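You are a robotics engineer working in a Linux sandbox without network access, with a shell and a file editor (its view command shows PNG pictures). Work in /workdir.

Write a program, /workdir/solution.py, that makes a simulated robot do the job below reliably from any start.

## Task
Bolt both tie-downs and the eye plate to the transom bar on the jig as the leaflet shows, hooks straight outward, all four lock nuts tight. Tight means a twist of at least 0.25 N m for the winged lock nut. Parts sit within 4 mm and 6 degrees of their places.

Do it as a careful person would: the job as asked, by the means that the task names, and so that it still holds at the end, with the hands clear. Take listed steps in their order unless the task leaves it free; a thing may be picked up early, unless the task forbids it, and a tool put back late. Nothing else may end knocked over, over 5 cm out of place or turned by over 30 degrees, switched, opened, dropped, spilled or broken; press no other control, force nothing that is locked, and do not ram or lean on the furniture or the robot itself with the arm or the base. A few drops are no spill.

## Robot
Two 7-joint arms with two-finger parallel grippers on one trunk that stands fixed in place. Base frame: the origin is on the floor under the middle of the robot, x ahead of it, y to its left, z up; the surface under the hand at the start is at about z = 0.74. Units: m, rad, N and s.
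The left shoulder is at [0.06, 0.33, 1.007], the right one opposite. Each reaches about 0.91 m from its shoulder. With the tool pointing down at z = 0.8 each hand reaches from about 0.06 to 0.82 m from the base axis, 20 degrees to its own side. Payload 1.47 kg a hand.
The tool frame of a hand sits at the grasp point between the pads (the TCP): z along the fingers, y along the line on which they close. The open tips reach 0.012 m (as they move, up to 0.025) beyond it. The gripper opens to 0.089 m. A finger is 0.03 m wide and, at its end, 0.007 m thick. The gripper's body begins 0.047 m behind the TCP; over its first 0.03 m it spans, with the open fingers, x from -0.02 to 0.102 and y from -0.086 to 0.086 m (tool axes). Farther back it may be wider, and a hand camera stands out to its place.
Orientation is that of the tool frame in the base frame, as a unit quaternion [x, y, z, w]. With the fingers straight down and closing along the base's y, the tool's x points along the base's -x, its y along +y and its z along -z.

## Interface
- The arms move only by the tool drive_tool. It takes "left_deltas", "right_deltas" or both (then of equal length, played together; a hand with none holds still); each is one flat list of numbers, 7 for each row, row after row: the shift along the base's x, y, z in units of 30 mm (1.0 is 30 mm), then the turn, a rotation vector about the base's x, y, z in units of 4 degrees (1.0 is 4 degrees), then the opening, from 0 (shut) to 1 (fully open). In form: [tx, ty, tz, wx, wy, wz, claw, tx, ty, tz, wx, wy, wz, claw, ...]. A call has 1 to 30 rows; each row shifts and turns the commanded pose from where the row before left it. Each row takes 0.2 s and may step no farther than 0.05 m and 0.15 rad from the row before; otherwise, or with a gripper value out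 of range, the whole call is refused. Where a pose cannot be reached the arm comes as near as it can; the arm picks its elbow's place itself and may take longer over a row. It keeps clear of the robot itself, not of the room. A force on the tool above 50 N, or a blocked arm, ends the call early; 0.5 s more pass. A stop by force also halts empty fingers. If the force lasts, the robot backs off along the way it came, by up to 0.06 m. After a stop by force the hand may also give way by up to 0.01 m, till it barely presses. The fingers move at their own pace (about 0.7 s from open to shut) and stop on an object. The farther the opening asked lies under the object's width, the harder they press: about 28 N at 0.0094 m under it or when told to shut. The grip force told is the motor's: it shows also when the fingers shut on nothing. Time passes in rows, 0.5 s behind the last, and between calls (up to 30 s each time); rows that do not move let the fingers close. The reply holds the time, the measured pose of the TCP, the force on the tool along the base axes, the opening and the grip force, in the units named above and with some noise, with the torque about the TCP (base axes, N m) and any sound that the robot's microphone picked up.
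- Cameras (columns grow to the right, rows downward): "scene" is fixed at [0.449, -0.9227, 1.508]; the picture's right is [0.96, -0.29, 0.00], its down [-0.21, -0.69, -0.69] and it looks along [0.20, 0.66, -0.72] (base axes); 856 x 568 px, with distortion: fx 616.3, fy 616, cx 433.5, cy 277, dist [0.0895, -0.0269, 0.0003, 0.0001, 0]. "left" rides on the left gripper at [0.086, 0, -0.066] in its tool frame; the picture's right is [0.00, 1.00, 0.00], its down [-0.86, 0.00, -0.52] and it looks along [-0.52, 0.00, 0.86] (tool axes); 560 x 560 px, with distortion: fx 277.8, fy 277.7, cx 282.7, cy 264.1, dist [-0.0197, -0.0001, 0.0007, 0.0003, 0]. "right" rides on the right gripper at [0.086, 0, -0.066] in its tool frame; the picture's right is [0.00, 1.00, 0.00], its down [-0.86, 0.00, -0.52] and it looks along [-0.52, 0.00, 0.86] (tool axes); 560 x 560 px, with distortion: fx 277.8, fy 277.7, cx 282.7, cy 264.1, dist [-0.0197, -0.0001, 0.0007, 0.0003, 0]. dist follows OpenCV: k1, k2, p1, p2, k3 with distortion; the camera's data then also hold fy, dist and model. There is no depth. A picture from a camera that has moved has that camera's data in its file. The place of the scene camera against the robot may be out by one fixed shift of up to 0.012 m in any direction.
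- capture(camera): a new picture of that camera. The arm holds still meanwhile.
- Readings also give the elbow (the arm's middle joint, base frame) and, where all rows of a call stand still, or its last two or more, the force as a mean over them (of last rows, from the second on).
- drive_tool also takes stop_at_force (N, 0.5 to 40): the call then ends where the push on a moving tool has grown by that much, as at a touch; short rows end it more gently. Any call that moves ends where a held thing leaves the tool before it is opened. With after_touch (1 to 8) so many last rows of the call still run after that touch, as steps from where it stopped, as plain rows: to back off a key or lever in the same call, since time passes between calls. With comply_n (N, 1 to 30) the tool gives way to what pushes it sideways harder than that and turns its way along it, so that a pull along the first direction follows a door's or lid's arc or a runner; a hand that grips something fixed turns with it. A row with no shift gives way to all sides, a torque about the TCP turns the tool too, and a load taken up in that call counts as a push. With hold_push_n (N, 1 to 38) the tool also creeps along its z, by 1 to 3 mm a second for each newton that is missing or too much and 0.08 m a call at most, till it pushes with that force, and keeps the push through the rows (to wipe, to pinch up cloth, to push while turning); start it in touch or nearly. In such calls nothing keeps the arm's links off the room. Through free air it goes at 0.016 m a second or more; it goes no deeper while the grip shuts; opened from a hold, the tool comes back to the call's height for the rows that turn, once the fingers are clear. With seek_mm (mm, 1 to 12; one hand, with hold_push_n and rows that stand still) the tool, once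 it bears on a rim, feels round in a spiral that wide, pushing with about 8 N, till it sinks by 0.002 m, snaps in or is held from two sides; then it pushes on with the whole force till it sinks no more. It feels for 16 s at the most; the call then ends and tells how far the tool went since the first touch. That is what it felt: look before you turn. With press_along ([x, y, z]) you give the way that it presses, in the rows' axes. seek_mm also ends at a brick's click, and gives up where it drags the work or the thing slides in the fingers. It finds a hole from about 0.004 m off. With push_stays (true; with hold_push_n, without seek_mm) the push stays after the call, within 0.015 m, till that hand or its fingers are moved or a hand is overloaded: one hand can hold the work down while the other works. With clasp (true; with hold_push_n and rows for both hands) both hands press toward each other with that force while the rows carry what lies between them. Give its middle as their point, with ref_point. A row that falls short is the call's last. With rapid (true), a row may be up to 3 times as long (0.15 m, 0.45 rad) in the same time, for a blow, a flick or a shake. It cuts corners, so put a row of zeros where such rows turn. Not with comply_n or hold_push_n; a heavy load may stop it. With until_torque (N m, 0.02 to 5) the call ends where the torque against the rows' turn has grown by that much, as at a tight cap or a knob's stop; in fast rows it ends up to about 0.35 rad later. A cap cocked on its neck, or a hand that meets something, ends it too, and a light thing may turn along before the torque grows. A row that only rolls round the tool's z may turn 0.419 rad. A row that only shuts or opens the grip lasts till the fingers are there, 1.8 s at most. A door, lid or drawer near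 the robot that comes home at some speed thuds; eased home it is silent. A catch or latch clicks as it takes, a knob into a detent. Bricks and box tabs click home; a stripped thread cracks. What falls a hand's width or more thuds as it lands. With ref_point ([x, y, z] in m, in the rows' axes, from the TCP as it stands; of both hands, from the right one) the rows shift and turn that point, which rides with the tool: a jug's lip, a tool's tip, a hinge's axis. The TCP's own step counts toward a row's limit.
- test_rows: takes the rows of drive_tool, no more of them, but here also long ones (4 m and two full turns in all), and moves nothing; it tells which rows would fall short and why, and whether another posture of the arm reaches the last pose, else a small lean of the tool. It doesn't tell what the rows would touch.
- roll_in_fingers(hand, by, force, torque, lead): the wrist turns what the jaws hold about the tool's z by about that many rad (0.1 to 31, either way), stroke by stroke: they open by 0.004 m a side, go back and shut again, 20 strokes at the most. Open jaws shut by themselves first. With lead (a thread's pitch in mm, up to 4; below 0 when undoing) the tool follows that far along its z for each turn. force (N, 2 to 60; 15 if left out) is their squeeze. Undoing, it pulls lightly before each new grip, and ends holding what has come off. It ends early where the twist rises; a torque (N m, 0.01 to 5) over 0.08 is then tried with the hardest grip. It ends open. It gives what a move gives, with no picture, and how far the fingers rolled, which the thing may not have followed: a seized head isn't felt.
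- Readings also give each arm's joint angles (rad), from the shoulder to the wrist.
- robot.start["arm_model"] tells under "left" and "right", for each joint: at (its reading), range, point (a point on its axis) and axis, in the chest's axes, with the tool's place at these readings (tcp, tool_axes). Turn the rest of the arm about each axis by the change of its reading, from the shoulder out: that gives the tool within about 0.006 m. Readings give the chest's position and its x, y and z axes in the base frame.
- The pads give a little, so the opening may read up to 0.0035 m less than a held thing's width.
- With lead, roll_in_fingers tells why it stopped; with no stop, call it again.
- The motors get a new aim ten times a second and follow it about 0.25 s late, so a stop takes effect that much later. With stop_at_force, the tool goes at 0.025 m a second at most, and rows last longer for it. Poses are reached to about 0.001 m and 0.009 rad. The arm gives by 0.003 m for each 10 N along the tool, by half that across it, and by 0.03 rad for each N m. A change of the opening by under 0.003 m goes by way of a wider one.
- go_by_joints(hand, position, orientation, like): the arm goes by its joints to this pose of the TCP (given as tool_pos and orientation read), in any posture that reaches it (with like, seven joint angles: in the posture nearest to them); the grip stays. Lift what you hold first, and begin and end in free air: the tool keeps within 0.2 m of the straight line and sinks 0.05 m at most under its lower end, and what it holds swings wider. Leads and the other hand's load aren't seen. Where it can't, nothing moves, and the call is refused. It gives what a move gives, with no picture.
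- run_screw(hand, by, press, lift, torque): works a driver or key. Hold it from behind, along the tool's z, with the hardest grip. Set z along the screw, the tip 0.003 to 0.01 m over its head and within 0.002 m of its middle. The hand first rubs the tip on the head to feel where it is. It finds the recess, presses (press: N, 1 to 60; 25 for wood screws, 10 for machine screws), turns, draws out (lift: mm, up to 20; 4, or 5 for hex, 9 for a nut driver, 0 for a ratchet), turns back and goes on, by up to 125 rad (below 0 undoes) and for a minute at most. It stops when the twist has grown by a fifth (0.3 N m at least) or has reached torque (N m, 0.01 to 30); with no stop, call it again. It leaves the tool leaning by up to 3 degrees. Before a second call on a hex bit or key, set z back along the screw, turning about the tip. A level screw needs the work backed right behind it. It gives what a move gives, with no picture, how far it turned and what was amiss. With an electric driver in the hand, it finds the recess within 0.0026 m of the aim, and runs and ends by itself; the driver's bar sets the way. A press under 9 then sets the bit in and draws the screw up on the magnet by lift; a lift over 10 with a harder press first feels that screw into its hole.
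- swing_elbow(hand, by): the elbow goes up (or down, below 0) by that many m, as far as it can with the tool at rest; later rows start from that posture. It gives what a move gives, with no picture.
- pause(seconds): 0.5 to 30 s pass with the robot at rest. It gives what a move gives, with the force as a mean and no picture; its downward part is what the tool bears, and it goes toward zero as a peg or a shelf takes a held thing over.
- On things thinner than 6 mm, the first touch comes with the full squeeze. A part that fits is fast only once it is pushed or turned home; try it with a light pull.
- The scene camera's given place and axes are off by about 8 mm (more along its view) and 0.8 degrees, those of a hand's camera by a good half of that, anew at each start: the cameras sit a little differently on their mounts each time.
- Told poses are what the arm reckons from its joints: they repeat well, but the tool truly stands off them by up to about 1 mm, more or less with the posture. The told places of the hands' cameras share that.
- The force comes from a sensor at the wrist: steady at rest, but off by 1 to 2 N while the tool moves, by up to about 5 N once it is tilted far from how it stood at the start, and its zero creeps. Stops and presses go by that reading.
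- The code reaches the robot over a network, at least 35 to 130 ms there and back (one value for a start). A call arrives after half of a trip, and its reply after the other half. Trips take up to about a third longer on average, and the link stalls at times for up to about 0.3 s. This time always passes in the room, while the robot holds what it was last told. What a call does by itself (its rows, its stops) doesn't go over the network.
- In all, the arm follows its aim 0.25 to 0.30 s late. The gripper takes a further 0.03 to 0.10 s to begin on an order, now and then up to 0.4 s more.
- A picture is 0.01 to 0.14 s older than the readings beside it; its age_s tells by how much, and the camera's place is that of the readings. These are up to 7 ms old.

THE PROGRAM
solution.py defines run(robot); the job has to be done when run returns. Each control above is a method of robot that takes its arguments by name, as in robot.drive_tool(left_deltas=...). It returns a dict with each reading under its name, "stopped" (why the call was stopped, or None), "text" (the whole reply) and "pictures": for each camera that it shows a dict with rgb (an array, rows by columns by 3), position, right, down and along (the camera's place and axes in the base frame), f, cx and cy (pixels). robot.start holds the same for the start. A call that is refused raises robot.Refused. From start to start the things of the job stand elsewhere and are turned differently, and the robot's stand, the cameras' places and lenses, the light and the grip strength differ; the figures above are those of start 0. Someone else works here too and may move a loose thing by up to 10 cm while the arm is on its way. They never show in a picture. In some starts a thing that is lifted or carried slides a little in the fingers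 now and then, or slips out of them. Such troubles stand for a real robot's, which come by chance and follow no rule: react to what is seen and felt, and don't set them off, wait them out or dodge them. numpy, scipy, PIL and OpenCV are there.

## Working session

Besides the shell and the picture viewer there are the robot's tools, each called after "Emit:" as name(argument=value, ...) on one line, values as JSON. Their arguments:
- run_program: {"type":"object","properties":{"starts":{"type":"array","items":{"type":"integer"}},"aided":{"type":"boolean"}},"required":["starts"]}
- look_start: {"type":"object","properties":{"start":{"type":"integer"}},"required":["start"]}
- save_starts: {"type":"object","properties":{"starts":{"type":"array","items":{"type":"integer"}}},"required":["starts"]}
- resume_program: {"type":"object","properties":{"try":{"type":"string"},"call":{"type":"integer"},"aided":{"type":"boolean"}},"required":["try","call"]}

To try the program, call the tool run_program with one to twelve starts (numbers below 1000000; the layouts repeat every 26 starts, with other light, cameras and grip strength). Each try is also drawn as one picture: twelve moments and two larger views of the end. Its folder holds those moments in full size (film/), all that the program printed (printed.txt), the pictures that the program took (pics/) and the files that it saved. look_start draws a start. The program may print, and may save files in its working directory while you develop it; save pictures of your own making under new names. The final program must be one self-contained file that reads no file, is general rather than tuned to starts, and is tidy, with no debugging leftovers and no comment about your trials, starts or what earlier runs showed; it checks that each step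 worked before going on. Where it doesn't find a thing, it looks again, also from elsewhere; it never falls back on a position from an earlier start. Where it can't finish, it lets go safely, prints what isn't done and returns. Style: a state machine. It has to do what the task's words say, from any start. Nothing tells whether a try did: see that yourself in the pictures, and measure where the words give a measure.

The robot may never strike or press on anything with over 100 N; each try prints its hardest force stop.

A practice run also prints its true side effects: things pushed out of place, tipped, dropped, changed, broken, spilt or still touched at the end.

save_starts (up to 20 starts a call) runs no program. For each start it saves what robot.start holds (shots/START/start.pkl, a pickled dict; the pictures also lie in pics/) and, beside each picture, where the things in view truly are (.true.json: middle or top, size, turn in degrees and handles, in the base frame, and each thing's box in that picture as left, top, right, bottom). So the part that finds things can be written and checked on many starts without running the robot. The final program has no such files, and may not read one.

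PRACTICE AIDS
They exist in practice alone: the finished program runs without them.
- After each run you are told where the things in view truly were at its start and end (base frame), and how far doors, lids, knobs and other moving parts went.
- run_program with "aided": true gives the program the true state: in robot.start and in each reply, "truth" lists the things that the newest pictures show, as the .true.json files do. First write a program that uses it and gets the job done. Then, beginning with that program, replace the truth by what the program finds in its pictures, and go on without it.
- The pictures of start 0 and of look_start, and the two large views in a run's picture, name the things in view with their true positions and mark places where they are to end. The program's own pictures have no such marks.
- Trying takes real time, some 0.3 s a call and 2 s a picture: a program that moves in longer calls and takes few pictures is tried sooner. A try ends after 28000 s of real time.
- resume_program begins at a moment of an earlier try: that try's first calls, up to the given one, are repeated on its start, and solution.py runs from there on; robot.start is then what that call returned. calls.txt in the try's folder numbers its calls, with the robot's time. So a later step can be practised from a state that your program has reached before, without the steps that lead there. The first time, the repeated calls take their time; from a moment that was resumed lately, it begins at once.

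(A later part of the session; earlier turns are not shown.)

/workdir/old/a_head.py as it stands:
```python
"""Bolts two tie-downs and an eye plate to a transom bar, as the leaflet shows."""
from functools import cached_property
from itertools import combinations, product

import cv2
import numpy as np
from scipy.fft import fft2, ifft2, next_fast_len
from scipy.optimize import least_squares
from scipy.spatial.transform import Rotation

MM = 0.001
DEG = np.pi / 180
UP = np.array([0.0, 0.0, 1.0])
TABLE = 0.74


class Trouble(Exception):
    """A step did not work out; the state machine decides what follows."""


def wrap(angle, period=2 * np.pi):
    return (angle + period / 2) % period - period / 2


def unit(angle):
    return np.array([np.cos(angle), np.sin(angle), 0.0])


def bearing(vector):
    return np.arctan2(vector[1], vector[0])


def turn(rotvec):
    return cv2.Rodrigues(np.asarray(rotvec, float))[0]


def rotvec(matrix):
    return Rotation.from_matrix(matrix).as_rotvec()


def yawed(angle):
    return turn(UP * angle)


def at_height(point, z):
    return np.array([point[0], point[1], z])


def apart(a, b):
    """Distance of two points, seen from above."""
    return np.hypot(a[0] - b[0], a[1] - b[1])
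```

```bash
cd /workdir && cat src/a_head.py src/b_arm.py src/c_view.py
```

```text
"""Bolts two tie-downs and an eye plate to a transom bar, as the leaflet shows."""
from dataclasses import dataclass
from enum import Enum, auto
from functools import cache, cached_property
from itertools import combinations, product

import cv2
import numpy as np
from scipy.fft import fft2, ifft2, next_fast_len
from scipy.optimize import least_squares
from scipy.spatial.transform import Rotation

MM = 0.001
DEG = np.pi / 180
UP = np.array([0.0, 0.0, 1.0])
TABLE = 0.74


class Trouble(Exception):
    """A step did not work out; the state machine decides what follows."""


def wrap(angle, period=2 * np.pi):
    return (angle + period / 2) % period - period / 2


def unit(angle):
    return np.array([np.cos(angle), np.sin(angle), 0.0])


def bearing(vector):
    return np.arctan2(vector[..., 1], vector[..., 0])


def turn(rotvec):
    return cv2.Rodrigues(np.asarray(rotvec, float))[0]


def rotvec(matrix):
    return Rotation.from_matrix(matrix).as_rotvec()


def yawed(angle):
    return turn(UP * angle)


def at_height(point, z):
    return np.array([point[0], point[1], z])


def apart(a, b):
    """Distance of two points, seen from above."""
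    return np.hypot(a[0] - b[0], a[1] - b[1])


class Pose:
    """A place with axes; a single number for the axes is a turn about the upright."""

    def __init__(self, place, axes=0.0):
        self.place = np.array(place, float)
        self.axes = yawed(axes) if np.ndim(axes) == 0 else axes

    @property
    def yaw(self):
        return bearing(self.axes[:, 0])

    @property
    def inverse(self):
        return Pose(-self.place @ self.axes, self.axes.T)

    def carry(self, points):
        return self.place + np.asarray(points) @ self.axes.T

    def __matmul__(self, other):
        return Pose(self.carry(other.place), self.axes @ other.axes)

    def __add__(self, offset):
        return Pose(self.place + offset, self.axes)

    def __sub__(self, offset):
        return Pose(self.place - offset, self.axes)


# ---------------------------------------------------------------- the arms

FINGERS_DOWN = np.diag([1.0, -1.0, -1.0])
FULL_OPENING = 0.0888
CAMERA_PLACE = np.array([0.086, 0.0, -0.066])
CAMERA_AXIS = np.array([-0.518, 0.0, 0.855])
CAMERA_DOWN = 31 * DEG


def attitude(heading, tilt=0.0, roll=0.0):
    """Tool axes with the camera's side toward heading; the fingers lean that way by tilt, and left by roll."""
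    return yawed(heading) @ turn([roll, 0, 0]) @ turn([0, -tilt, 0]) @ FINGERS_DOWN


def lean_and_heading(axes):
    """Splits tool axes into a lean (a level rotation vector) and a heading."""
    normal = np.array([axes[1, 2], -axes[0, 2], 0.0])
    lean = normal / np.sinc(np.arccos(np.clip(-axes[2, 2], -1, 1)) / np.pi)
    return lean, bearing((turn(-lean) @ axes)[:, 0])


def tip_reach(opening):
    """How far the finger tips stand beyond the TCP: the fingers swing on links."""
    return np.sqrt(0.055 ** 2 - (opening / 2 - 0.009) ** 2) - 0.030


class Link:
    """The robot and its newest readings."""

    def __init__(self, robot):
        self.robot = robot
        self.now = robot.start

    def call(self, control, **arguments):
        try:
            reply = getattr(self.robot, control)(**arguments)
        except self.robot.Refused as refusal:
            raise Trouble(f"{control} was refused: {refusal}") from refusal
        if "time_s" in reply:
            self.now = reply
        return reply


class Arm:
    """One arm: its reach, its commanded pose, its moves and its camera."""

    def __init__(self, link, side):
        self.link, self.side = link, side
        self.sign = 1 if side == "left" else -1
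        self.shoulder = np.array(link.now["arm_model"][side]["point"][0]) + link.now["chest position"]
        self.camera = self.pose.inverse @ told_pose(link.now["pictures"][side])
        self.home = Pose(self.shoulder + [0.36, 0.14 * self.sign, 0.01], attitude(0.3 * self.sign, 0.2))
        self.mount = np.zeros(6)
        self.opening = FULL_OPENING
        self.aim = self.pose

    def reading(self, name):
        return np.array(self.link.now[f"{self.side}_{name}"], float)

    @property
    def pose(self):
        return Pose(self.reading("tool_pos"), Rotation.from_quat(self.reading("orientation")).as_matrix())

    @property
    def width(self):
        return float(self.reading("grip_width"))

    @property
    def force(self):
        return self.reading("ft_force")

    def outward(self, point):
        return bearing(point - self.shoulder)

    def spin(self, pose):
        """How far the wrist's last joint stands from its middle at this pose."""
        return wrap(lean_and_heading(pose.axes)[1] - self.outward(pose.place))

    def spare(self, pose):
        """How much farther the arm could stretch at this pose."""
        offset = pose.place - 0.247 * pose.axes[:, 2] - self.shoulder
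        along = offset @ pose.axes[:, 2]
        return 0.644 - np.hypot(along, np.sqrt(np.abs((offset ** 2).sum(-1) - along ** 2)) - 0.076)

    def within_reach(self, pose, spare=0.0):
        """The pose, drawn toward the shoulder as far as the arm's length asks."""
        for _ in range(3):
            pose = pose + unit(self.outward(pose.place)) * min(0.0, self.spare(pose) - spare)
        return pose

    def go_by_joints(self, pose):
        """Goes to the pose in the posture with the elbow above the line to the hand."""
        like = [-self.sign * self.outward(pose.place), 0.3, 0.0, 1.8, 0.0, 0.8, self.sign * self.spin(pose)]
        self.link.call("go_by_joints", hand=self.side, position=pose.place.tolist(),
                       orientation=Rotation.from_matrix(pose.axes).as_quat().tolist(), like=[float(v) for v in like])
        self.aim = self.pose

    def line(self, start, end, step, swing=0.13):
        """Poses along a straight line; the wrist turns the way that keeps it off its end stop."""
        first, last = (np.append(lean_and_heading(pose.axes)[0], self.outward(pose.place) + self.spin(pose))
                       for pose in (start, end))
        change = last - first
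        angle = np.linalg.norm(change[:3]) + abs(change[3])
        count = int(max(1, np.ceil(np.linalg.norm(end.place - start.place) / step), np.ceil(angle / swing)))
        poses = []
        for share in np.arange(1, count + 1) / count:
            blend = first + share * change
            pose = Pose(start.place + share * (end.place - start.place), turn(blend[:3]) @ attitude(blend[3]))
            poses.append(self.within_reach(pose))
        return poses

    def follow(self, poses, **options):
        """Drives through the poses, one row each. Returns why the arm stopped early, or None."""
        for first in range(0, len(poses), 30):
            rows = []
            for pose in poses[first:first + 30]:
                rows += [*(pose.place - self.aim.place) / 0.03, *rotvec(pose.axes @ self.aim.axes.T) / (4 * DEG),
                         min(1.0, self.opening / FULL_OPENING)]
                self.aim = pose
            options[f"{self.side}_deltas"] = [float(v) for v in rows]
            stopped = self.link.call("drive_tool", **options)["stopped"]
            if stopped:
                self.aim = self.pose
                return stopped
        return None

    def move(self, *stations, step=0.04, rest=0, **options):
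        """Goes through the stations in straight lines, then stands still for some rows."""
        poses = [self.aim]
        for station in stations:
            poses += self.line(poses[-1], station, step)
        return self.follow(poses[1:] + poses[-1:] * rest, **options)

    def grip(self, opening):
        self.opening = max(0.0, opening)
        self.follow([self.aim])

    def picture(self):
        reply = self.link.call("capture", camera=self.side)
        return View(reply["pictures"][self.side], self.mount, self.camera, self.width)


# ---------------------------------------------------------------- pictures


def told_pose(picture):
    axes = np.array([picture["right"], picture["down"], picture["along"]]).T
    return Pose(picture["position"], Rotation.from_matrix(axes).as_matrix())


class View:
    """A picture of a hand's camera with its geometry."""

    def __init__(self, picture, mount, camera, width):
        self.rgb = picture["rgb"]
        self.lens = np.array([[picture["f"], 0, picture["cx"]],
                              [0, picture.get("fy", picture["f"]), picture["cy"]], [0, 0, 1.0]])
        self.dist = np.array(picture.get("dist", np.zeros(5)), float)
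        self.told = told_pose(picture)
        self.tool, self.width = self.told @ camera.inverse, width
        self.remount(mount)

    def remount(self, mount):
        """Corrects the told pose by the camera's shift and turn on its mount."""
        self.place = self.told.carry(mount[:3])
        self.axes = self.told.axes @ turn(mount[3:])

    def project(self, points):
        local = (np.asarray(points) - self.place) @ self.axes
        depth = np.maximum(local[..., 2], 1e-3)
        x, y = local[..., 0] / depth, local[..., 1] / depth
        r2 = np.minimum(x * x + y * y, 4.0)
        k1, k2, p1, p2, k3 = self.dist
        gain = 1 + r2 * (k1 + r2 * (k2 + r2 * k3))
        u = x * gain + 2 * p1 * x * y + p2 * (r2 + 2 * x * x)
        v = y * gain + p1 * (r2 + 2 * y * y) + 2 * p2 * x * y
        return np.stack([u * self.lens[0, 0] + self.lens[0, 2], v * self.lens[1, 1] + self.lens[1, 2]], -1)

    def on_level(self, pixels, z):
        """Where the rays of these pixels meet the level z."""
        flat = cv2.undistortPoints(np.asarray(pixels, float).reshape(-1, 1, 2), self.lens, self.dist)[:, 0]
        rays = np.c_[flat, np.ones(len(flat))] @ self.axes.T
        return self.place + rays * ((z - self.place[2]) / rays[:, 2])[:, None]

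    @cached_property
    def colours(self):
        return cv2.GaussianBlur(self.rgb.astype(np.float32) / 255, None, 0.6)

    @cached_property
    def tones(self):
        return np.log(self.colours + 0.12)

    @staticmethod
    def sample(image, pixels):
        return cv2.remap(image, np.asarray(pixels, np.float32), None, cv2.INTER_LINEAR)

    def sees(self, points):
        """Which points the gripper does not hide: those clear of it, and those between its pads."""
        x, y, z = self.tool.inverse.carry(points).T
        held = (np.abs(y) < self.width / 2 - 0.5 * MM) & (np.abs(x) < 0.025) & (np.abs(z) < 0.03)
        return held | (self.sample(self.clear, self.project(points)[:, None])[:, 0] > 0)

    def tone(self, points):
        """How light it is at these points; not a number where most of them are hidden."""
        seen = self.sees(points)
        if seen.mean() < 0.6:
            return np.nan
        return np.median(self.sample(self.tones, self.project(points[seen])[:, None]).mean(2))

    @cached_property
    def clear(self):
        """1 where the picture shows the room, 0 where it shows the gripper."""
        mask = np.zeros(self.rgb.shape[:2], np.uint8)
        mask[3:-3, 3:-3] = 1
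        gap, tip = self.width / 2, tip_reach(self.width)
        pieces = [[(gap - 0.001, tip + 0.001), (gap + 0.008, tip + 0.001), (gap - 0.001, tip - 0.06),
                   (gap + 0.008, tip - 0.06)],
                  [(gap, tip - 0.016), (gap + 0.014, tip - 0.016), (gap, tip - 0.06), (gap + 0.03, tip - 0.045)],
                  [(gap, tip - 0.05), (gap + 0.032, tip - 0.043), (0.0, -0.09), (0.07, -0.08)]]
        solids = [[(x, side * y, z) for x in (-0.018, 0.018) for y, z in piece]
                  for piece in pieces for side in (-1, 1)]
        solids.append([(x, y, z) for x in (-0.03, 0.037) for y in (-0.05, 0.05) for z in (-0.085, -0.045)])
        for solid in solids:
            corners = self.project(self.tool.carry(solid))
            cv2.fillConvexPoly(mask, cv2.convexHull(np.clip(corners, -5000, 5000).astype(np.int32)), 0)
        return cv2.erode(mask, np.ones((5, 5), np.uint8))

    def from_above(self, image, corner, shape, pitch, z):
        """The image laid on the level z (rows along x, columns along y), and where it is valid."""
        x, y = np.meshgrid(np.arange(shape[0]) * pitch, np.arange(shape[1]) * pitch, indexing="ij")
        pixels = self.project(np.stack([x + corner[0], y + corner[1], np.full(shape, z)], -1)).astype(np.float32)
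        return (cv2.remap(image, pixels, None, cv2.INTER_LINEAR),
                cv2.remap(self.clear, pixels, None, cv2.INTER_NEAREST))


def bench_matches(views, middle, search):
    """Pairs of pixels that show the same spot of the bench's grain, for each pair of views."""
    pitch, half, size = MM, 14, 360
    corner = np.asarray(middle[:2]) - size * pitch / 2
    grains, valids = [], []
    for view in views:
        light = np.log(view.rgb.astype(np.float32).mean(2) + 10)
        flat, valid = view.from_above(light, corner, (size, size), pitch, TABLE)
        grain = cv2.GaussianBlur(flat, None, 1.2) - cv2.GaussianBlur(flat, None, 4)
        plain = (np.abs(grain) < 0.07).astype(np.uint8) & valid
        grains.append(np.clip(grain, -0.03, 0.03))
        valids.append(cv2.erode(plain, np.ones((2 * half + 3, 2 * half + 3), np.uint8)))
    matches = []
    spots = range(half + search, size - half - search, 16)
    for first, second in combinations(range(len(views)), 2):
        pairs = []
        for i, j in product(spots, spots):
            if not (valids[first][i, j] and valids[second][i, j]):
                continue
            wide = half + search
            score = cv2.matchTemplate(grains[second][i - wide:i + wide + 1, j - wide:j + wide + 1],
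                                      grains[first][i - half:i + half + 1, j - half:j + half + 1],
                                      cv2.TM_CCOEFF_NORMED)
            a, b = np.unravel_index(score.argmax(), score.shape)
            if score[a, b] > 0.6 and 0 < min(a, b) and max(a, b) < 2 * search:
                pairs.append([(i, j), (i + a - search + crest(*score[a - 1:a + 2, b]),
                                       j + b - search + crest(*score[a, b - 1:b + 2]))])
        if len(pairs) >= 5:
            spots_seen = np.dstack([corner + np.array(pairs) * pitch, np.full((len(pairs), 2), TABLE)])
            matches.append((views[first], views[first].project(spots_seen[:, 0]),
                            views[second], views[second].project(spots_seen[:, 1])))
    return matches


def crest(before, at, after):
    """Where the parabola through three samples peaks, in steps from the middle one."""
    return np.clip(0.5 * (before - after) / np.minimum(before - 2 * at + after, -1e-9), -1, 1)


def solve_mount(views, middle):
    """How the camera sits on its mount: so that all views agree on the bench's grain.

    Returns the mount and how many matches it explains.
    """
    scale = np.array([5 * MM] * 3 + [0.5 * DEG] * 3)
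    mount, matches = np.zeros(6), []

    def misses(trial, matches):
        for view in views:
            view.remount(trial)
        return [(a.on_level(in_a, TABLE) - b.on_level(in_b, TABLE))[:, :2] / MM for a, in_a, b, in_b in matches]

    def residuals(trial, matches):
        weighted = [miss.ravel() * 0.25 / (match[0].place[2] - TABLE)
                    for miss, match in zip(misses(trial, matches), matches)]
        return np.concatenate(weighted + [0.3 * trial / scale])

    for search, softness in ((26, 3.0), (8, 1.0), (4, 0.6)):
        misses(mount, matches)
        matches = bench_matches(views, middle, search)
        mount = least_squares(residuals, mount, args=(matches,), loss="cauchy", f_scale=softness, x_scale=scale).x
        agreeing = sum(int((np.hypot(*miss.T) < 1.5).sum()) for miss in misses(mount, matches))
    return mount, agreeing
```

```bash
cd /workdir && cat src/d_find.py src/e_parts.py
```

```text
# ---------------------------------------------------------------- finding things by their edges


def ring(x, z, radius, count=20):
    """A level circle round (x, 0, z), in mm, as rows of a point and the edge's direction there."""
    angles = (np.arange(count) + 0.5) * 2 * np.pi / count
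    return np.array([[*((radius * unit(a) + [x, 0, z]) * MM), *unit(a + np.pi / 2)] for a in angles])


def stroke(start, end, count):
    """A straight edge between two points given in mm."""
    start, end = np.array(start, float), np.array(end, float)
    way = (end - start) / np.linalg.norm(end - start)
    return np.array([[*((start + share * (end - start)) * MM), *way] for share in (np.arange(count) + 0.5) / count])


def frame(length, width, z, corner=2.0):
    """The edges of a level rectangle, without its corners."""
    a, b = length / 2, width / 2
    return np.vstack([stroke((corner - a, s * b, z), (a - corner, s * b, z), 24) for s in (-1, 1)]
                     + [stroke((s * a, corner - b, z), (s * a, b - corner, z), 8) for s in (-1, 1)])


def row_of_four(pitch):
    return (np.arange(4) - 1.5) * pitch


class Shape:
    """A thing's edges in its own frame, and the contrasts that tell it from things with like edges."""

    def __init__(self, edges, period, contrasts=()):
        self.edges, self.period, self.contrasts = np.vstack(edges), period, contrasts
        self.span = np.hypot(*self.edges[:, :2].T).max()

    def looks_right(self, views, pose):
        for lighter, darker, least in self.contrasts:
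            steps = np.array([view.tone(pose.carry(lighter[:, :3])) - view.tone(pose.carry(darker[:, :3]))
                              for view in views])
            if np.isnan(steps).all() or np.nanmedian(steps) < least:
                return False
        return True


def edge_field(tones, faint=0.035):
    """Edges as complex numbers: the strength up to 1, at twice the edge's angle from the first axis."""
    slope = (cv2.Sobel(tones, cv2.CV_32F, 1, 0) - 1j * cv2.Sobel(tones, cv2.CV_32F, 0, 1)) / 8
    return (slope ** 2).sum(2) / ((np.abs(slope) ** 2).sum(2) + faint ** 2)


def sweep(views, shape, middle, reach, foot=TABLE, pitch=2 * MM, count=8):
    """The poses within reach of middle where the views show most of the shape's edges."""
    half = np.ceil((np.asarray(reach) * [1, 1] + shape.span) / pitch).astype(int)
    size = tuple(next_fast_len(2 * h + 1) for h in half)
    corner = np.asarray(middle[:2]) - half * pitch
    levels = np.unique(shape.edges[:, 2])
    spectra = []
    for level in levels:
        flats = [view.from_above(view.tones, corner, size, pitch, foot + level) for view in views]
        seen = np.maximum(sum(valid.astype(np.float32) for _, valid in flats), 1)
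        spectra.append(fft2((sum(edge_field(flat) * valid for flat, valid in flats) / seen).astype(np.complex64)))
    best, best_yaw = np.full(size, -1.0), np.zeros(size)
    for yaw in np.linspace(0, shape.period, 1 + int(shape.period * shape.span / (1.6 * pitch)), endpoint=False):
        total = 0
        for level, spectrum in zip(levels, spectra):
            edges = shape.edges[shape.edges[:, 2] == level]
            cells = np.round(edges[:, :3] @ yawed(yaw).T / pitch).astype(int)
            stencil = np.zeros(size, np.complex64)
            np.add.at(stencil, (cells[:, 0], cells[:, 1]), np.exp(2j * (bearing(edges[:, 3:]) + yaw)))
            total = total + spectrum * fft2(stencil).conj()
        score = ifft2(total).real / len(shape.edges)
        best_yaw[score > best] = yaw
        best = np.maximum(best, score)
    x, y = np.meshgrid(*(c + np.arange(n) * pitch for c, n in zip(corner, size)), indexing="ij")
    best[(np.abs(np.dstack([x, y]) - middle[:2]) > reach).any(2)] = -1
    peaks = np.argwhere((best == cv2.dilate(best, np.ones((9, 9)))) & (best > 0))
    peaks = sorted(map(tuple, peaks), key=lambda cell: -best[cell])[:count]
    return [(Pose((x[cell], y[cell], foot), best_yaw[cell]), best[cell]) for cell in peaks]


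def find_edges(view, points, ways, reach):
    """Looks across each edge for the strongest step near it: pixels, their normals, visible, found."""
    pixels = view.project(points)
    along = view.project(points + ways * MM) - pixels
    normals = along[:, ::-1] * [1, -1] / (np.linalg.norm(along, axis=1, keepdims=True) + 1e-9)
    steps = np.arange(-reach - 1, reach + 1.01, 0.5)
    profile = view.sample(view.colours, pixels[:, None] + steps[:, None] * normals[:, None])
    slope = np.linalg.norm(profile[:, 2:] - profile[:, :-2], axis=2)
    inner = slope[:, 1:-1]
    peaks = np.where((inner >= slope[:, :-2]) & (inner >= slope[:, 2:]), inner, 0)
    best = (peaks / (1 + (steps[2:-2] / reach) ** 2)).argmax(1)
    rows = np.arange(len(best))
    offset = steps[2:-2][best] + 0.5 * crest(slope[rows, best], inner[rows, best], slope[rows, best + 2])
    visible = view.sees(points)
    distinct = peaks[rows, best] > 0.05 * np.minimum(profile.mean((1, 2)) + 0.12, 0.5)
    return pixels + normals * offset[:, None], normals, visible, visible & distinct


def fit(views, edges, pose, freedom, reaches=(4, 2, 1.5), about=None):
    """Moves the pose until the edges lie on those of the views.

    freedom tells how far the pose may be off, along and about its own axes or those of the pose about.
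    Returns the pose, and the share of the visible edge points that the views confirm.
    """
    freedom = np.asarray(freedom, float)
    free = freedom > 0
    about = about or pose
    inside = about.inverse @ pose
    change = np.zeros(free.sum() + 3 * len(views))

    def posed(change):
        step = np.zeros(6)
        step[free] = change[:free.sum()] * freedom[free]
        return about @ Pose(step[:3], turn(step[3:])) @ inside

    def placed(change):
        points = posed(change).carry(edges[:, :3])
        return [points + slack * 0.5 * MM * (len(views) > 1) for slack in change[free.sum():].reshape(-1, 3)]

    def misses(change, found):
        return np.concatenate([((view.project(points[ok]) - pixels[ok]) * normals[ok]).sum(1)
                               for view, points, (pixels, normals, _, ok) in zip(views, placed(change), found)])

    for reach in reaches:
        ways = edges[:, 3:] @ posed(change).axes.T
        found = [find_edges(view, points, ways, reach) for view, points in zip(views, placed(change))]
        softness = 0.25 * reach
        change = least_squares(lambda trial: np.r_[misses(trial, found), 0.3 * trial], change,
                               loss="cauchy", f_scale=softness, max_nfev=12).x
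    visible = sum(int(seen.sum()) for _, _, seen, _ in found)
    return posed(change), (np.abs(misses(change, found)) < 0.7).sum() / max(visible, 0.5 * len(edges))


def sight(view, edges, pose, freedom, about=None):
    """Like fit, but first tries the whole of the freedom on a grid."""
    about = about or pose
    inside = about.inverse @ pose
    shown = edges[view.sees(pose.carry(edges[:, :3]))]
    if len(shown) < 6:
        return pose, 0.0
    points, ways = inside.carry(shown[:, :3]), shown[:, 3:] @ inside.axes.T
    pitch = 1.5 * np.median(np.linalg.norm(about.carry(points) - view.place, axis=1)) / view.lens[0, 0]
    steps = [pitch] * 3 + [pitch / np.percentile(np.linalg.norm(np.cross(points, axis), axis=1), 80) for axis in np.eye(3)]
    ticks = [np.linspace(-span, span, 1 + 2 * round(span / step)) if span > step else [0.0]
             for span, step in zip(freedom, steps)]
    shifts = np.array(list(product(*ticks[:3])))
    field = edge_field(cv2.GaussianBlur(view.tones, None, 0.6), 0.025)
    best = (-np.inf, pose)
    for angles in product(*ticks[3:]):
        turned = about @ Pose((0, 0, 0), turn(angles))
        along = view.project(turned.carry(points + ways * MM)) - view.project(turned.carry(points))
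        pixels = view.project(turned.carry(points) + (shifts @ about.axes.T)[:, None])
        phase = 2 * np.arctan2(along[:, 0], along[:, 1])
        scores = (view.sample(field.real, pixels) * np.cos(phase) + view.sample(field.imag, pixels) * np.sin(phase)).mean(1)
        if scores.max() > best[0]:
            best = (scores.max(), about @ Pose(shifts[scores.argmax()], turn(angles)) @ inside)
    return fit([view], edges, best[1], freedom, (2.5, 1.5), Pose(best[1].carry(pose.inverse.carry(about.place)), about.axes))


def on_level(shift, angle=0.0):
    """The freedom of a thing that stands on something level."""
    return shift, shift, 0, 0, 0, angle


ON_LEVEL = on_level(5 * MM, 5 * DEG)
# ---------------------------------------------------------------- the parts (sizes in mm)


def block(x, y, z):
    """A box between the given bounds; a single number stands for both sides of zero."""
    return np.array([(-bound, bound) if np.ndim(bound) == 0 else bound for bound in (x, y, z)]).T * MM


def hexagon(x, z, across_flats):
    corners = [unit(angle) * across_flats / np.sqrt(3) + [x, 0, z] for angle in np.arange(30, 391, 60) * DEG]
    return np.vstack([stroke(a + 0.15 * (b - a), b + 0.15 * (a - b), 4) for a, b in zip(corners, corners[1:])])


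@dataclass(eq=False)
class Grasp:
    """The tool's pose in a part's frame, and the width between the pads there."""
    tool: Pose
    width: float
    room: float
    effort: float
    mounts: bool = True
    drags: bool = False
    flush: object = None

    @property
    def lifted(self):
        """What the grasp becomes in the air, where a box in a rolled grasp turns flush with the pads."""
        return self.flush or self

    @property
    def drop(self):
        """How high above a flat seat the part has to be let go, for the fingers to stay clear of that seat."""
        return max(0.0, 2 * MM - self.tool.carry([(x, 0, tip_reach(self.width)) for x in (-0.015, 0.015)])[:, 2].min())


def pinch(tips, width, heading, tilt, roll=0.0, room=12, effort=0.0, **rest):
    """The grasp that has the middle of the finger tips at tips."""
    axes = attitude(heading * DEG, tilt * DEG, roll * DEG)
    place = np.array(tips) * MM - axes[:, 2] * tip_reach(width * MM)
    return Grasp(Pose(place, axes), width * MM, room * MM, effort, **rest)


def pinch_at(spot, width, heading, tilt, depth, aside=0.0, **rest):
    """The grasp that has the spot depth behind the tips, and aside from the pads' middle toward their low side."""
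    axes = attitude(heading * DEG, tilt * DEG)
    return pinch(np.array(spot) + depth * axes[:, 2] + aside * axes[:, 0], width, heading, tilt, **rest)


def pinch_across(x, width, top, low, heading, tilt, roll, **rest):
    """A grasp across a box that lies along x. Rolled, it holds between one side and the far upper edge."""
    flush = pinch_across(x, width, top, low + 6, heading, tilt, 0, **rest) if roll else None
    low += 15 * np.sin(tilt * DEG) + 10 * np.sin(abs(roll) * DEG)
    span = width * np.cos(roll * DEG) + (top - low) * np.sin(abs(roll) * DEG)
    way = np.sign(roll * np.cos(heading * DEG))
    tips = (x, way * (span * np.cos(roll * DEG) - width) / 2, low + span / 2 * np.sin(abs(roll) * DEG))
    return pinch(tips, span, heading, tilt, roll, flush=flush, **rest)


@dataclass(eq=False)
class Kind:
    """A sort of thing: how it looks, what room it takes, how it may be held and where it belongs on the jig."""
    name: str
    shape: Shape
    blocks: list
    grasps: list = ()
    seats: list = ()
    turns: int = 1
    entry: float = 0.0
    squeeze: float = 0.02
    weight: float = 0.0
    play: tuple = (3 * MM, 8 * DEG)


def seats_at(xs, z, yaws=(0, 0, 0, 0)):
    return [Pose(np.array([x, 0, z]) * MM, yaw) for x, yaw in zip(xs, yaws)]


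def washer(name, radius, z):
    grasps = [pinch_at((0, 0, 1), 2 * radius, heading, tilt, 4, tilt / 5, room=9, effort=abs(tilt - 20) / 20)
              for heading in range(0, 360, 10) for tilt in (0, 10, 20, 30, 40)]
    return Kind(name, Shape([ring(0, 2, radius, 32), ring(0, 2, 5.85, 16)], 0.0),
                [block(0.9 * radius, 0.9 * radius, (0, 2))], grasps, seats_at(HOLES, z), 36, (BOLT_TOP - z) * MM,
                squeeze=5.5 * MM)


def rack(name, length, width, top, rings, pitch, peg_top):
    edges = [frame(length, width, top)] + [ring(x, *rings) for x in row_of_four(pitch)]
    pegs = [block((x - 5, x + 5), 5, (0, peg_top)) for x in row_of_four(pitch)]
    return Kind(name, Shape(edges, np.pi), [block(length / 2, width / 2, (0, top))] + pegs)


HOLES = np.array([-120.0, -48.0, 48.0, 120.0])
BOSS_TOP, BOLT_FOOT, BOLT_TOP, BAR_FOOT, BAR_TOP = 18.8, 13.6, 76.8, 21.8, 59.8

JIG = Kind("jig", Shape([frame(338, 58, 7.5)] + [ring(x, BOSS_TOP, 13.3) for x in HOLES], np.pi),
           [block(169, 29, (0, 7.5))] + [block((x - 13, x + 13), 13, (0, BOSS_TOP)) for x in HOLES])
BOLT_RACK = rack("bolt rack", 171, 41, 10.5, (10.5, 9.6), 42, 10.5)
WIDE_RACK = rack("rack of wide washers", 197, 38, 6, (21, 16), 50, 25)
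GOLD_RACK = rack("rack of gold washers", 167, 38, 6, (21, 12), 43, 25)

BOLT = Kind("bolt", Shape([hexagon(0, 6, 14.3), ring(0, 63, 3.6, 16)], np.pi / 3),
            [block(8, 8, (0, 6)), block(4.75, 4.75, (0, 63))],
            [pinch_at((0, 0, 48), 9.5, heading, tilt, 12, effort=abs(tilt - 20) / 20)
             for heading in range(0, 360, 10) for tilt in (0, 10, 20, 30, 40)],
            seats_at(HOLES, BOLT_FOOT), 6, (BOSS_TOP - BOLT_FOOT) * MM, play=(0, 0))
WIDE = washer("wide washer", 16, BOSS_TOP)
GOLD = washer("gold washer", 12, BAR_TOP + 3)
BAR = Kind("bar", Shape([frame(520, 50, 38)] + [ring(x, 38, 5.4, 12) for x in HOLES], np.pi),
           [block(260, 25, (0, 38))],
           [pinch_across(14 * np.tan(tilt * DEG) * np.cos(heading * DEG), 50, 38, 6, heading, tilt, roll, room=16,
                         effort=abs(roll) / 4 + tilt / 30)
            for heading in (0, 180) for tilt in (0, 10, 20, 28, 35) for roll in (0, -6, 6, -11, 11, -15, 15)]
           + [pinch_at(((a + b) / 2, 0, 38), opening, heading, 45, 0, 15, room=0, mounts=False, drags=True)
              for a, b, opening in zip(HOLES, HOLES[1:], (65, 88.8, 65)) for heading in (90, 270)],
           seats_at([0], BAR_FOOT), 2, (BOLT_TOP - BAR_FOOT) * MM, weight=6.0)
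EYE = Kind("eye plate", Shape([frame(132, 40, 3, 9)] + [ring(x, 3, 5.4, 12) for x in HOLES[1:3]], np.pi),
           [block(66, 20, (0, 3)), block(3.5, 18, (0, 41))],
           [pinch_at((0, 0, 28), 7, heading, tilt, 14, room=16, effort=abs(tilt - 20) / 20)
            for heading in (90, 270) for tilt in (0, 10, 20, 30, 40, 50)]
           + [pinch_at((0, 0, 20), 36, heading, tilt, 8, effort=tilt / 20, mounts=False)
              for heading in (0, 180) for tilt in (0, 15, 30, 40, 50)],
           seats_at([0], BAR_TOP), 2, (BOLT_TOP - BAR_TOP) * MM, weight=1.6)
TIE_CHEEKS = np.vstack([stroke((65, y, 35), (120, y, 35), 8) for y in (-24, 24)])
TIE = Kind("tie-down",
           Shape([stroke((-18, -16, 3), (-18, 16, 3), 10), ring(0, 3, 5.4, 14)]
                 + [stroke((-12, y, 3), (36, y, 3), 14) for y in (-22, 22)], 2 * np.pi,
                 [(ring(8, 3, 16), TIE_CHEEKS, 0.35), (ring(30, 0, 60), TIE_CHEEKS, 0.17)]),
           [block((-18, 48), 22, (0, 3)), block((48, 139), 28, (0, 30)), block((57, 130), 28, (0, 41)),
            block((66, 117), 28, (0, 53)), block((110, 146), 22, (30, 62)), block((139, 198), 20, (0, 20))],
           [pinch_across(93 + 10 * np.tan(tilt * DEG) * np.cos(heading * DEG), 56, 50, 10, heading, tilt, roll,
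                         room=14, effort=abs(roll) / 6 + tilt / 30, mounts=heading == 180 and roll == 0)
            for heading in (0, 180) for tilt in (0, 10, 20, 30, 40) for roll in (0, -8, 8, -15, 15, -22, 22)],
           seats_at(HOLES[[0, 3]], BAR_TOP, (np.pi, 0)), 1, (BOLT_TOP - BAR_TOP) * MM, weight=2.4)
NUT = Kind("wing nut",
           Shape([ring(0, 12, 8.5, 16), ring(0, 12, 6.7, 12)]
                 + [stroke((s * 14, y, 22), (s * 21, y, 22), 4) for s in (-1, 1) for y in (-2.15, 2.15)], np.pi,
                 [(ring(0, 12, 7.6), ring(0, 12, 2), 0.15)]),
           [block(8.5, 8.5, (0, 12)), block(21, 2.2, (0, 22))],
           [pinch_at((0, 0, 8), 17, heading, tilt, 4.5, tilt / 4, effort=tilt / 10, mounts=tilt <= 20)
            for heading in (0, 180) for tilt in (0, 10, 20, 30, 45)],
           seats_at(HOLES, BAR_TOP + 5), 36, (BOLT_TOP - BAR_TOP - 5) * MM)


def seat_marks(kind, seat):
    """The edges, in the jig's frame, by which a part's seat is sighted."""
    if kind is BOLT:
        return ring(HOLES[seat], BOSS_TOP, 13.3, 32)
    xs = {BAR: HOLES, EYE: HOLES[1:3]}.get(kind, [kind.seats[seat].place[0] / MM])
    return np.vstack([ring(x, BOLT_TOP, 3.4, 16) for x in xs])


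STOCK = ((BOLT_RACK, BOLT, 42, 6), (WIDE_RACK, WIDE, 50, 19), (GOLD_RACK, GOLD, 43, 19))
LEAFLET_ORDER = (BOLT, WIDE, BAR, EYE, TIE, GOLD, NUT)
```

```bash
cd /workdir && cat src/f_room.py src/g_bench.py src/h_plan.py src/i_moves.py
```

```text
# ---------------------------------------------------------------- room and reach


@dataclass(eq=False)
class Thing:
    """One thing on the bench, where it was last seen."""
    kind: Kind
    pose: Pose
    rack: object = None
    seat: int = None
    shifts: int = 0

    @property
    def loose(self):
        """Whether it is a part that lies on the bench by itself."""
        return bool(self.kind.grasps) and self.rack is None and self.seat is None


def fill(low, high, spacing):
    """Points on the faces of a box."""
    ticks = [np.linspace(a, b, 2 + int((b - a) / spacing)) for a, b in zip(low, high)]
    points = np.array(np.meshgrid(*ticks)).reshape(3, -1).T
    return points[((points == low) | (points == high)).any(1)]


@cache
def part_hull(kind):
    return np.vstack([fill(*bounds, 9 * MM) for bounds in kind.blocks])


@cache
def hand_hull(opening):
    """Points on the fingers, their links, the gripper's body and the camera, in the tool's frame."""
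    gap, tip = opening / 2, tip_reach(opening)
    outline = [(gap, tip - 0.038), (gap, tip), (gap + 0.007, tip), (gap + 0.034, tip - 0.061), (0.045, -0.091)]
    profile = np.vstack([np.linspace(a, b, 1 + int(apart(a, b) / 0.006)) for a, b in zip(outline, outline[1:])])
    fingers = [(x, side * y, z) for x in np.linspace(-0.015, 0.015, 5) for side in (-1, 1) for y, z in profile]
    bodies = [block((-20, 102), 28, (-85, -47)), block((-42, 42), 52, (-150, -77))]
    return np.vstack([fingers] + [fill(*bounds, 14 * MM) for bounds in bodies])


class Obstacles:
    """The boxes that some things take up."""

    def __init__(self, things):
        boxes = [(thing.pose, bounds) for thing in things for bounds in thing.kind.blocks]
        self.middles = np.array([pose.carry(bounds.mean(0)) for pose, bounds in boxes])
        self.halves = np.array([(high - low) / 2 for _, (low, high) in boxes])
        self.axes = np.array([pose.axes for pose, _ in boxes])
        self.extents = (np.abs(self.axes) @ self.halves[..., None])[..., 0]
        self.top = (self.middles + self.extents)[:, 2].max()

    def gaps(self, points, enough):
        """How far each point keeps from the boxes, up to what is enough; below zero inside one."""
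        points = np.ascontiguousarray(points.T)
        least = np.full(points.shape[1], enough)
        near = ((self.middles + self.extents + enough > points.min(1, initial=np.inf))
                & (self.middles - self.extents - enough < points.max(1, initial=-np.inf))).all(1)
        for middle, half, axes in zip(self.middles[near], self.halves[near], self.axes[near]):
            beyond = np.abs(axes.T @ (points - middle[:, None])) - half[:, None]
            least = np.minimum(least, np.sqrt((np.maximum(beyond, 0) ** 2).sum(0)) + np.minimum(beyond.max(0), 0))
        return least

    def clearance(self, points, enough=15 * MM):
        return self.gaps(points[points[:, 2] < self.top + enough], enough).min(initial=enough)

    def crowding(self, tool, opening):
        """How tight the room is for the hand on its way down to the pose; infinite where it would touch."""
        hull = tool.carry(hand_hull(round(opening, 3)))
        room = self.clearance(np.vstack([hull, hull + 0.02 * UP]), 8 * MM)
        if room < MM or hull[:, 2].min() < TABLE + MM:
            return np.inf
        return ((8 * MM - room) / (4 * MM)) ** 2

    def taking(self, pose, grasp):
        return self.crowding(pose @ grasp.tool, grasp.width + grasp.room)

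    def leaving(self, pose, grasp):
        return self.crowding(pose @ grasp.lifted.tool + grasp.drop * UP, min(FULL_OPENING, grasp.lifted.width + 6 * MM))


def strain(arm, tool, rise):
    """How hard it is for the arm to stand at the pose and to rise from it; infinite where it cannot."""
    spare, spin = np.minimum(arm.spare(tool), arm.spare(tool + rise * UP)), np.abs(arm.spin(tool))
    cost = (np.maximum(0.0, 0.035 - spare) / 0.012) ** 2 + (spin / (100 * DEG)) ** 2
    return np.where((spare < 0) | (spin > 160 * DEG), np.inf, cost)
# ---------------------------------------------------------------- what is on the bench

BENCH_MIDDLE, BENCH_REACH = np.array([0.73, -0.05, TABLE]), np.array([0.25, 0.68])
EXPECTED = ((JIG, 1, 0.6), (BAR, 1, 0.6), (WIDE_RACK, 1, 0.68), (GOLD_RACK, 1, 0.64), (TIE, 2, 0.7), (EYE, 1, 0.7),
            (BOLT_RACK, 1, 0.55), (NUT, 4, 0.5))


class Bench:
    """The things that have been found, and the looking for them."""

    def __init__(self):
        self.things = []

    def of(self, kind):
        return [thing for thing in self.things if thing.kind is kind]

    def besides(self, thing):
        return [other for other in self.things if other is not thing]

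    @property
    def jig(self):
        return self.of(JIG)[0]

    def seat_pose(self, kind, seat):
        return self.jig.pose @ kind.seats[seat]

    def waiting(self, kind):
        """The parts of a kind that are still to be mounted, in the order of the seats."""
        return sorted((thing for thing in self.of(kind) if thing.seat is None),
                      key=lambda thing: self.jig.pose.inverse.carry(thing.pose.place)[0])

    def seat_for(self, thing):
        free = [seat for seat in range(len(thing.kind.seats)) if all(one.seat != seat for one in self.of(thing.kind))]
        return free[self.waiting(thing.kind).index(thing)]

    def overhang(self, thing):
        """The room that the large parts other than this one will take once they are mounted."""
        return [Thing(kind, self.seat_pose(kind, self.seat_for(other)))
                for kind in (BAR, TIE) for other in self.waiting(kind) if other is not thing]

    @cached_property
    def spots(self):
        """Places that are sure to be on the bench: those between the things as they first stood."""
        corners = np.vstack([thing.pose.carry(part_hull(thing.kind))[:, :2] for thing in self.things])
        outline = cv2.convexHull(corners.astype(np.float32))
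        ticks = [np.arange(low, high, pitch) for low, high, pitch in zip(corners.min(0), corners.max(0), (0.008, 0.02))]
        return np.array([(x, y, TABLE) for x, y in product(*ticks) if cv2.pointPolygonTest(outline, (x, y), True) > 0.02])

    def missing(self):
        return [kind for kind, count, _ in EXPECTED if len(self.of(kind)) < count]

    def taken(self, kind, pose, others):
        """Whether another known thing already stands where this one would."""
        middle = pose.carry(np.array([kind.blocks[0].mean(0)]))
        return bool(others) and Obstacles(others).clearance(middle) < 4 * MM

    def take_stock(self, views):
        """Adds the things that the views show and that are still missing."""
        for kind, count, least in EXPECTED:
            if len(self.of(kind)) == count:
                continue
            pitch = 1.25 * MM if kind is NUT else 2 * MM
            for pose, score in sweep(views, kind.shape, BENCH_MIDDLE, BENCH_REACH, pitch=pitch, count=12):
                if len(self.of(kind)) == count or score < least:
                    break
                if not self.taken(kind, pose, self.things) and kind.shape.looks_right(views, pose):
                    self.add(Thing(kind, fit(views, kind.shape.edges, pose, ON_LEVEL)[0]))

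    def add(self, thing):
        """Notes a thing and, for a rack, the four parts that stand in it."""
        self.things.append(thing)
        if thing.kind is JIG and np.sin(thing.pose.yaw) < 0:
            thing.pose = thing.pose @ Pose((0, 0, 0), np.pi)
        for rack_kind, kind, pitch, z in STOCK:
            if thing.kind is rack_kind:
                self.things += [Thing(kind, thing.pose @ Pose(np.array([x, 0, z]) * MM), thing)
                                for x in row_of_four(pitch)]
# ---------------------------------------------------------------- planning one carry


@dataclass
class Plan:
    """Which arm takes the thing how, and where it is to stand afterwards: on a seat, or else on the bench."""
    cost: float = np.inf
    thing: Thing = None
    arm: Arm = None
    grasp: Grasp = None
    goal: Pose = None
    seat: int = None


def cheapest(options, extra, patience=600):
    """The least of cost + extra(item) over (cost, item) pairs, with its item; extra is asked sparingly."""
    best = (np.inf, None)
    for cost, item in sorted(options, key=lambda option: option[0])[:patience]:
        if cost >= best[0] - 0.1:
            break
        best = min(best, (cost + extra(item), item), key=lambda option: option[0])
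    return best


def slide_path(start, end, count):
    """Poses on the way between two that stand on the bench."""
    angle = wrap(end.yaw - start.yaw)
    return [Pose(start.place + share * (end.place - start.place), start.yaw + share * angle)
            for share in np.arange(1, count + 1) / count]


class Planner:
    """Finds the next carry."""

    def __init__(self, arms, bench):
        self.arms, self.bench = arms, bench

    def seatings(self, thing, arm, grasp):
        """The ways to bring a part in this grasp onto its seat, as (cost, goal)."""
        kind, seat = thing.kind, self.bench.seat_pose(thing.kind, self.bench.seat_for(thing))
        facing = arm.outward(seat.place) - lean_and_heading(grasp.tool.axes)[1] - seat.yaw
        angles = sorted(2 * np.pi * np.arange(kind.turns) / kind.turns, key=lambda angle: abs(wrap(angle - facing)))
        goals = [seat @ Pose((0, 0, 0), angle) for angle in angles[:5]]
        return [(grasp.effort + strain(arm, goal @ grasp.lifted.tool, kind.entry + 6 * MM), goal) for goal in goals]

    def straight(self, thing, others):
        """The easiest way to carry the thing straight to its seat."""
        obstacles, options = Obstacles(others), []
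        for arm, grasp in product(self.arms, thing.kind.grasps):
            if grasp.mounts and (cost := strain(arm, thing.pose @ grasp.tool, 0.025)) < np.inf:
                options += [(cost + more, (arm, grasp, goal)) for more, goal in self.seatings(thing, arm, grasp)]
        taking = cache(lambda grasp: obstacles.taking(thing.pose, grasp))
        cost, option = cheapest(options, lambda option: taking(option[1]) + obstacles.leaving(option[2], option[1]))
        return Plan(cost, thing, *option, self.bench.seat_for(thing)) if option else Plan()

    def by_stages(self, thing, others, reserved=()):
        """The easiest way to bring the thing to a spot, off what is reserved, from which it can be mounted."""
        now, later = Obstacles(others), Obstacles(others + list(reserved))
        firsts, seconds = [], []
        for arm, grasp in product(self.arms, thing.kind.grasps):
            if (cost := grasp.effort + strain(arm, thing.pose @ grasp.tool, 0.025)) < np.inf:
                firsts.append((cost + now.taking(thing.pose, grasp), arm, grasp))
            if grasp.mounts:
                cost, _ = cheapest(self.seatings(thing, arm, grasp), lambda goal: now.leaving(goal, grasp))
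                seconds.append((cost, arm, grasp))
        firsts, seconds = ([leg for leg in sorted(legs, key=lambda leg: leg[0])[:60] if leg[0] < np.inf]
                           for legs in (firsts, seconds))
        if not (firsts and seconds):
            return Plan()
        hull = part_hull(thing.kind)
        middle, foot = at_height(hull.mean(0), 0), hull[hull[:, 2] == 0]
        foot = foot[::1 + len(foot) // 80]
        options = []
        for yaw in self.bench.jig.pose.yaw + np.r_[np.arange(-180, 180, 15), -5, 5, -175, 175] * DEG:
            rests, angle = Pose(self.bench.spots - yawed(yaw) @ middle, yaw), abs(wrap(yaw - thing.pose.yaw))
            downs = np.array([cost + strain(arm, rests @ grasp.lifted.tool, 0.025)
                              + (np.inf if grasp.drags and angle > 30 * DEG else 0) for cost, arm, grasp in firsts])
            ups = np.array([cost + strain(arm, rests @ grasp.tool, 0.025) for cost, arm, grasp in seconds])
            costs = downs.min(0) + ups.min(0) + 0.3 * angle + 4 * np.hypot(*(rests.place - thing.pose.place).T[:2])
            able = np.flatnonzero(costs < np.inf)
            points = rests.place[able, None] + foot @ rests.axes.T
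            rooms = later.gaps(points.reshape(-1, 3), 0.03).reshape(len(able), len(foot)).min(1)
            options += [(costs[k] + 100 * (0.03 - room), (Pose(rests.place[k], rests.axes), downs[:, k], ups[:, k]))
                        for k, room in zip(able, rooms) if room > 8 * MM]

        def first_leg(rest, downs):
            open_way = all(now.clearance(pose.carry(foot)) > 5 * MM for pose in slide_path(thing.pose, rest, 6))
            return cheapest(zip(downs - downs.min(), firsts),
                            lambda leg: now.leaving(rest, leg[2]) if open_way or not leg[2].drags else np.inf)

        def surcharge(option):
            rest, downs, ups = option
            cost = first_leg(rest, downs)[0]
            return cost if cost == np.inf else cost + cheapest(zip(ups - ups.min(), seconds),
                                                               lambda leg: later.taking(rest, leg[2]))[0]

        cost, option = cheapest(options, surcharge)
        return Plan(cost, thing, *first_leg(*option[:2])[1][1:], option[0]) if option else Plan()

    def easiest(self, thing, others):
        """Straight to the seat, unless a change of grip on the way is clearly easier."""
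        plan = self.straight(thing, others)
        if plan.cost > 6:
            staged = self.by_stages(thing, others)
            if staged.cost + 2 + 3 * thing.shifts < plan.cost:
                return staged
        return plan

    def next_carry(self, thing):
        """The next carry toward mounting the thing: its own, or that of a part which has to make way first."""
        others = self.bench.besides(thing)
        plan = self.easiest(thing, others)
        seated = Thing(thing.kind, self.bench.seat_pose(thing.kind, self.bench.seat_for(thing)))
        for other in [other for other in others if other.loose and other.shifts < 3]:
            rest, hull = [one for one in others if one is not other], other.pose.carry(part_hull(other.kind))
            eased = plan
            if plan.cost > 8 and Obstacles([thing]).clearance(hull, 0.1) < 0.1:
                eased = self.easiest(thing, rest)
            gap = Obstacles([seated]).clearance(hull, 0.1)
            shut_in = thing.kind in (BAR, TIE) and (
                gap < 6 * MM or gap < 0.1 and self.easiest(other, rest + [seated]).cost > 12)
            if shut_in or eased.cost < plan.cost - 4:
                way = slide_path(thing.pose, eased.goal, 4) if eased.goal and eased.seat is None else []
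                aside = self.by_stages(other, rest + [thing], [Thing(thing.kind, pose) for pose in way]
                                       + self.bench.overhang(other))
                if aside.thing:
                    return aside
        return plan
# ---------------------------------------------------------------- moves with an eye on the bench

CRUISE = TABLE + 0.08


def camera_over(point, heading, height, tilt=CAMERA_DOWN):
    """The tool's pose that aims the camera at the point from that far away."""
    axes = attitude(heading, tilt)
    return Pose(point - axes @ (CAMERA_AXIS * height + CAMERA_PLACE), axes)


def travel(arm, goal, obstacles, load=np.zeros((0, 3)), rest=3):
    """Goes to the goal over everything in between. load holds a carried thing's points in the tool's frame."""
    hull = np.vstack([hand_hull(round(max(arm.opening, arm.width), 3)), load, load - 0.012 * arm.aim.axes[2]])
    ends = [arm.aim, arm.within_reach(goal)]
    lows = [pose.carry(hull)[:, 2].min() for pose in ends]
    floor = CRUISE if apart(arm.aim.place, goal.place) > 0.06 else min(lows)
    for height in floor + np.arange(0, 0.16, 0.015):
        up, over = (arm.within_reach(pose + max(0.0, height - low) * UP, 2 * MM) for pose, low in zip(ends, lows))
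        if all(obstacles.clearance(pose.carry(hull)) > 9 * MM for pose in arm.line(up, over, 0.015)):
            break
    poses = [arm.aim]
    for station in (up, over, ends[1]):
        if np.linalg.norm(station.place - poses[-1].place) > MM or station is over:
            poses += arm.line(poses[-1], station, 0.02 if station is not over else 0.04) + [station]
    if stopped := arm.follow(poses[1:] + [ends[1]] * (rest - 1)):
        raise Trouble(f"the {arm.side} arm was stopped on its way: {stopped}")
    miss = arm.aim.inverse @ arm.pose
    if np.linalg.norm(miss.place) > 2.5 * MM or np.linalg.norm(rotvec(miss.axes)) > 0.7 * DEG:
        dbg("resync", miss.place / MM, rotvec(miss.axes) / DEG)  #D
        arm.aim = arm.pose
        arm.move(ends[1], rest=rest)


def settle(arm, goal, rounds=3):
    """Goes to a pose nearby, and makes up for what the joints' friction leaves over."""
    arm.move(goal, step=0.015, rest=2)
    for _ in range(rounds):
        miss = goal.place - arm.pose.place
        if np.linalg.norm(miss) < 0.25 * MM:
            break
        arm.move(Pose(arm.aim.place + np.clip(miss, -2 * MM, 2 * MM), arm.aim.axes), rest=2)


def lower(arm, goal, stages=3, **options):
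    """Comes down to the goal in stages, each of which makes up for the sideways miss of the one before.

    Returns why the arm stopped early, or None.
    """
    start, bias = arm.aim, np.zeros(3)
    gap = start.place[2] - goal.place[2]
    for left in np.minimum(np.arange(stages)[::-1] * 3 * MM, gap * np.arange(stages)[::-1] / stages):
        if stopped := arm.move(goal + left * UP + bias, step=0.004, rest=1, **options):
            return stopped
        bias = np.clip(bias + goal.place + left * UP - arm.pose.place, -2.5 * MM, 2.5 * MM)
    return None
```

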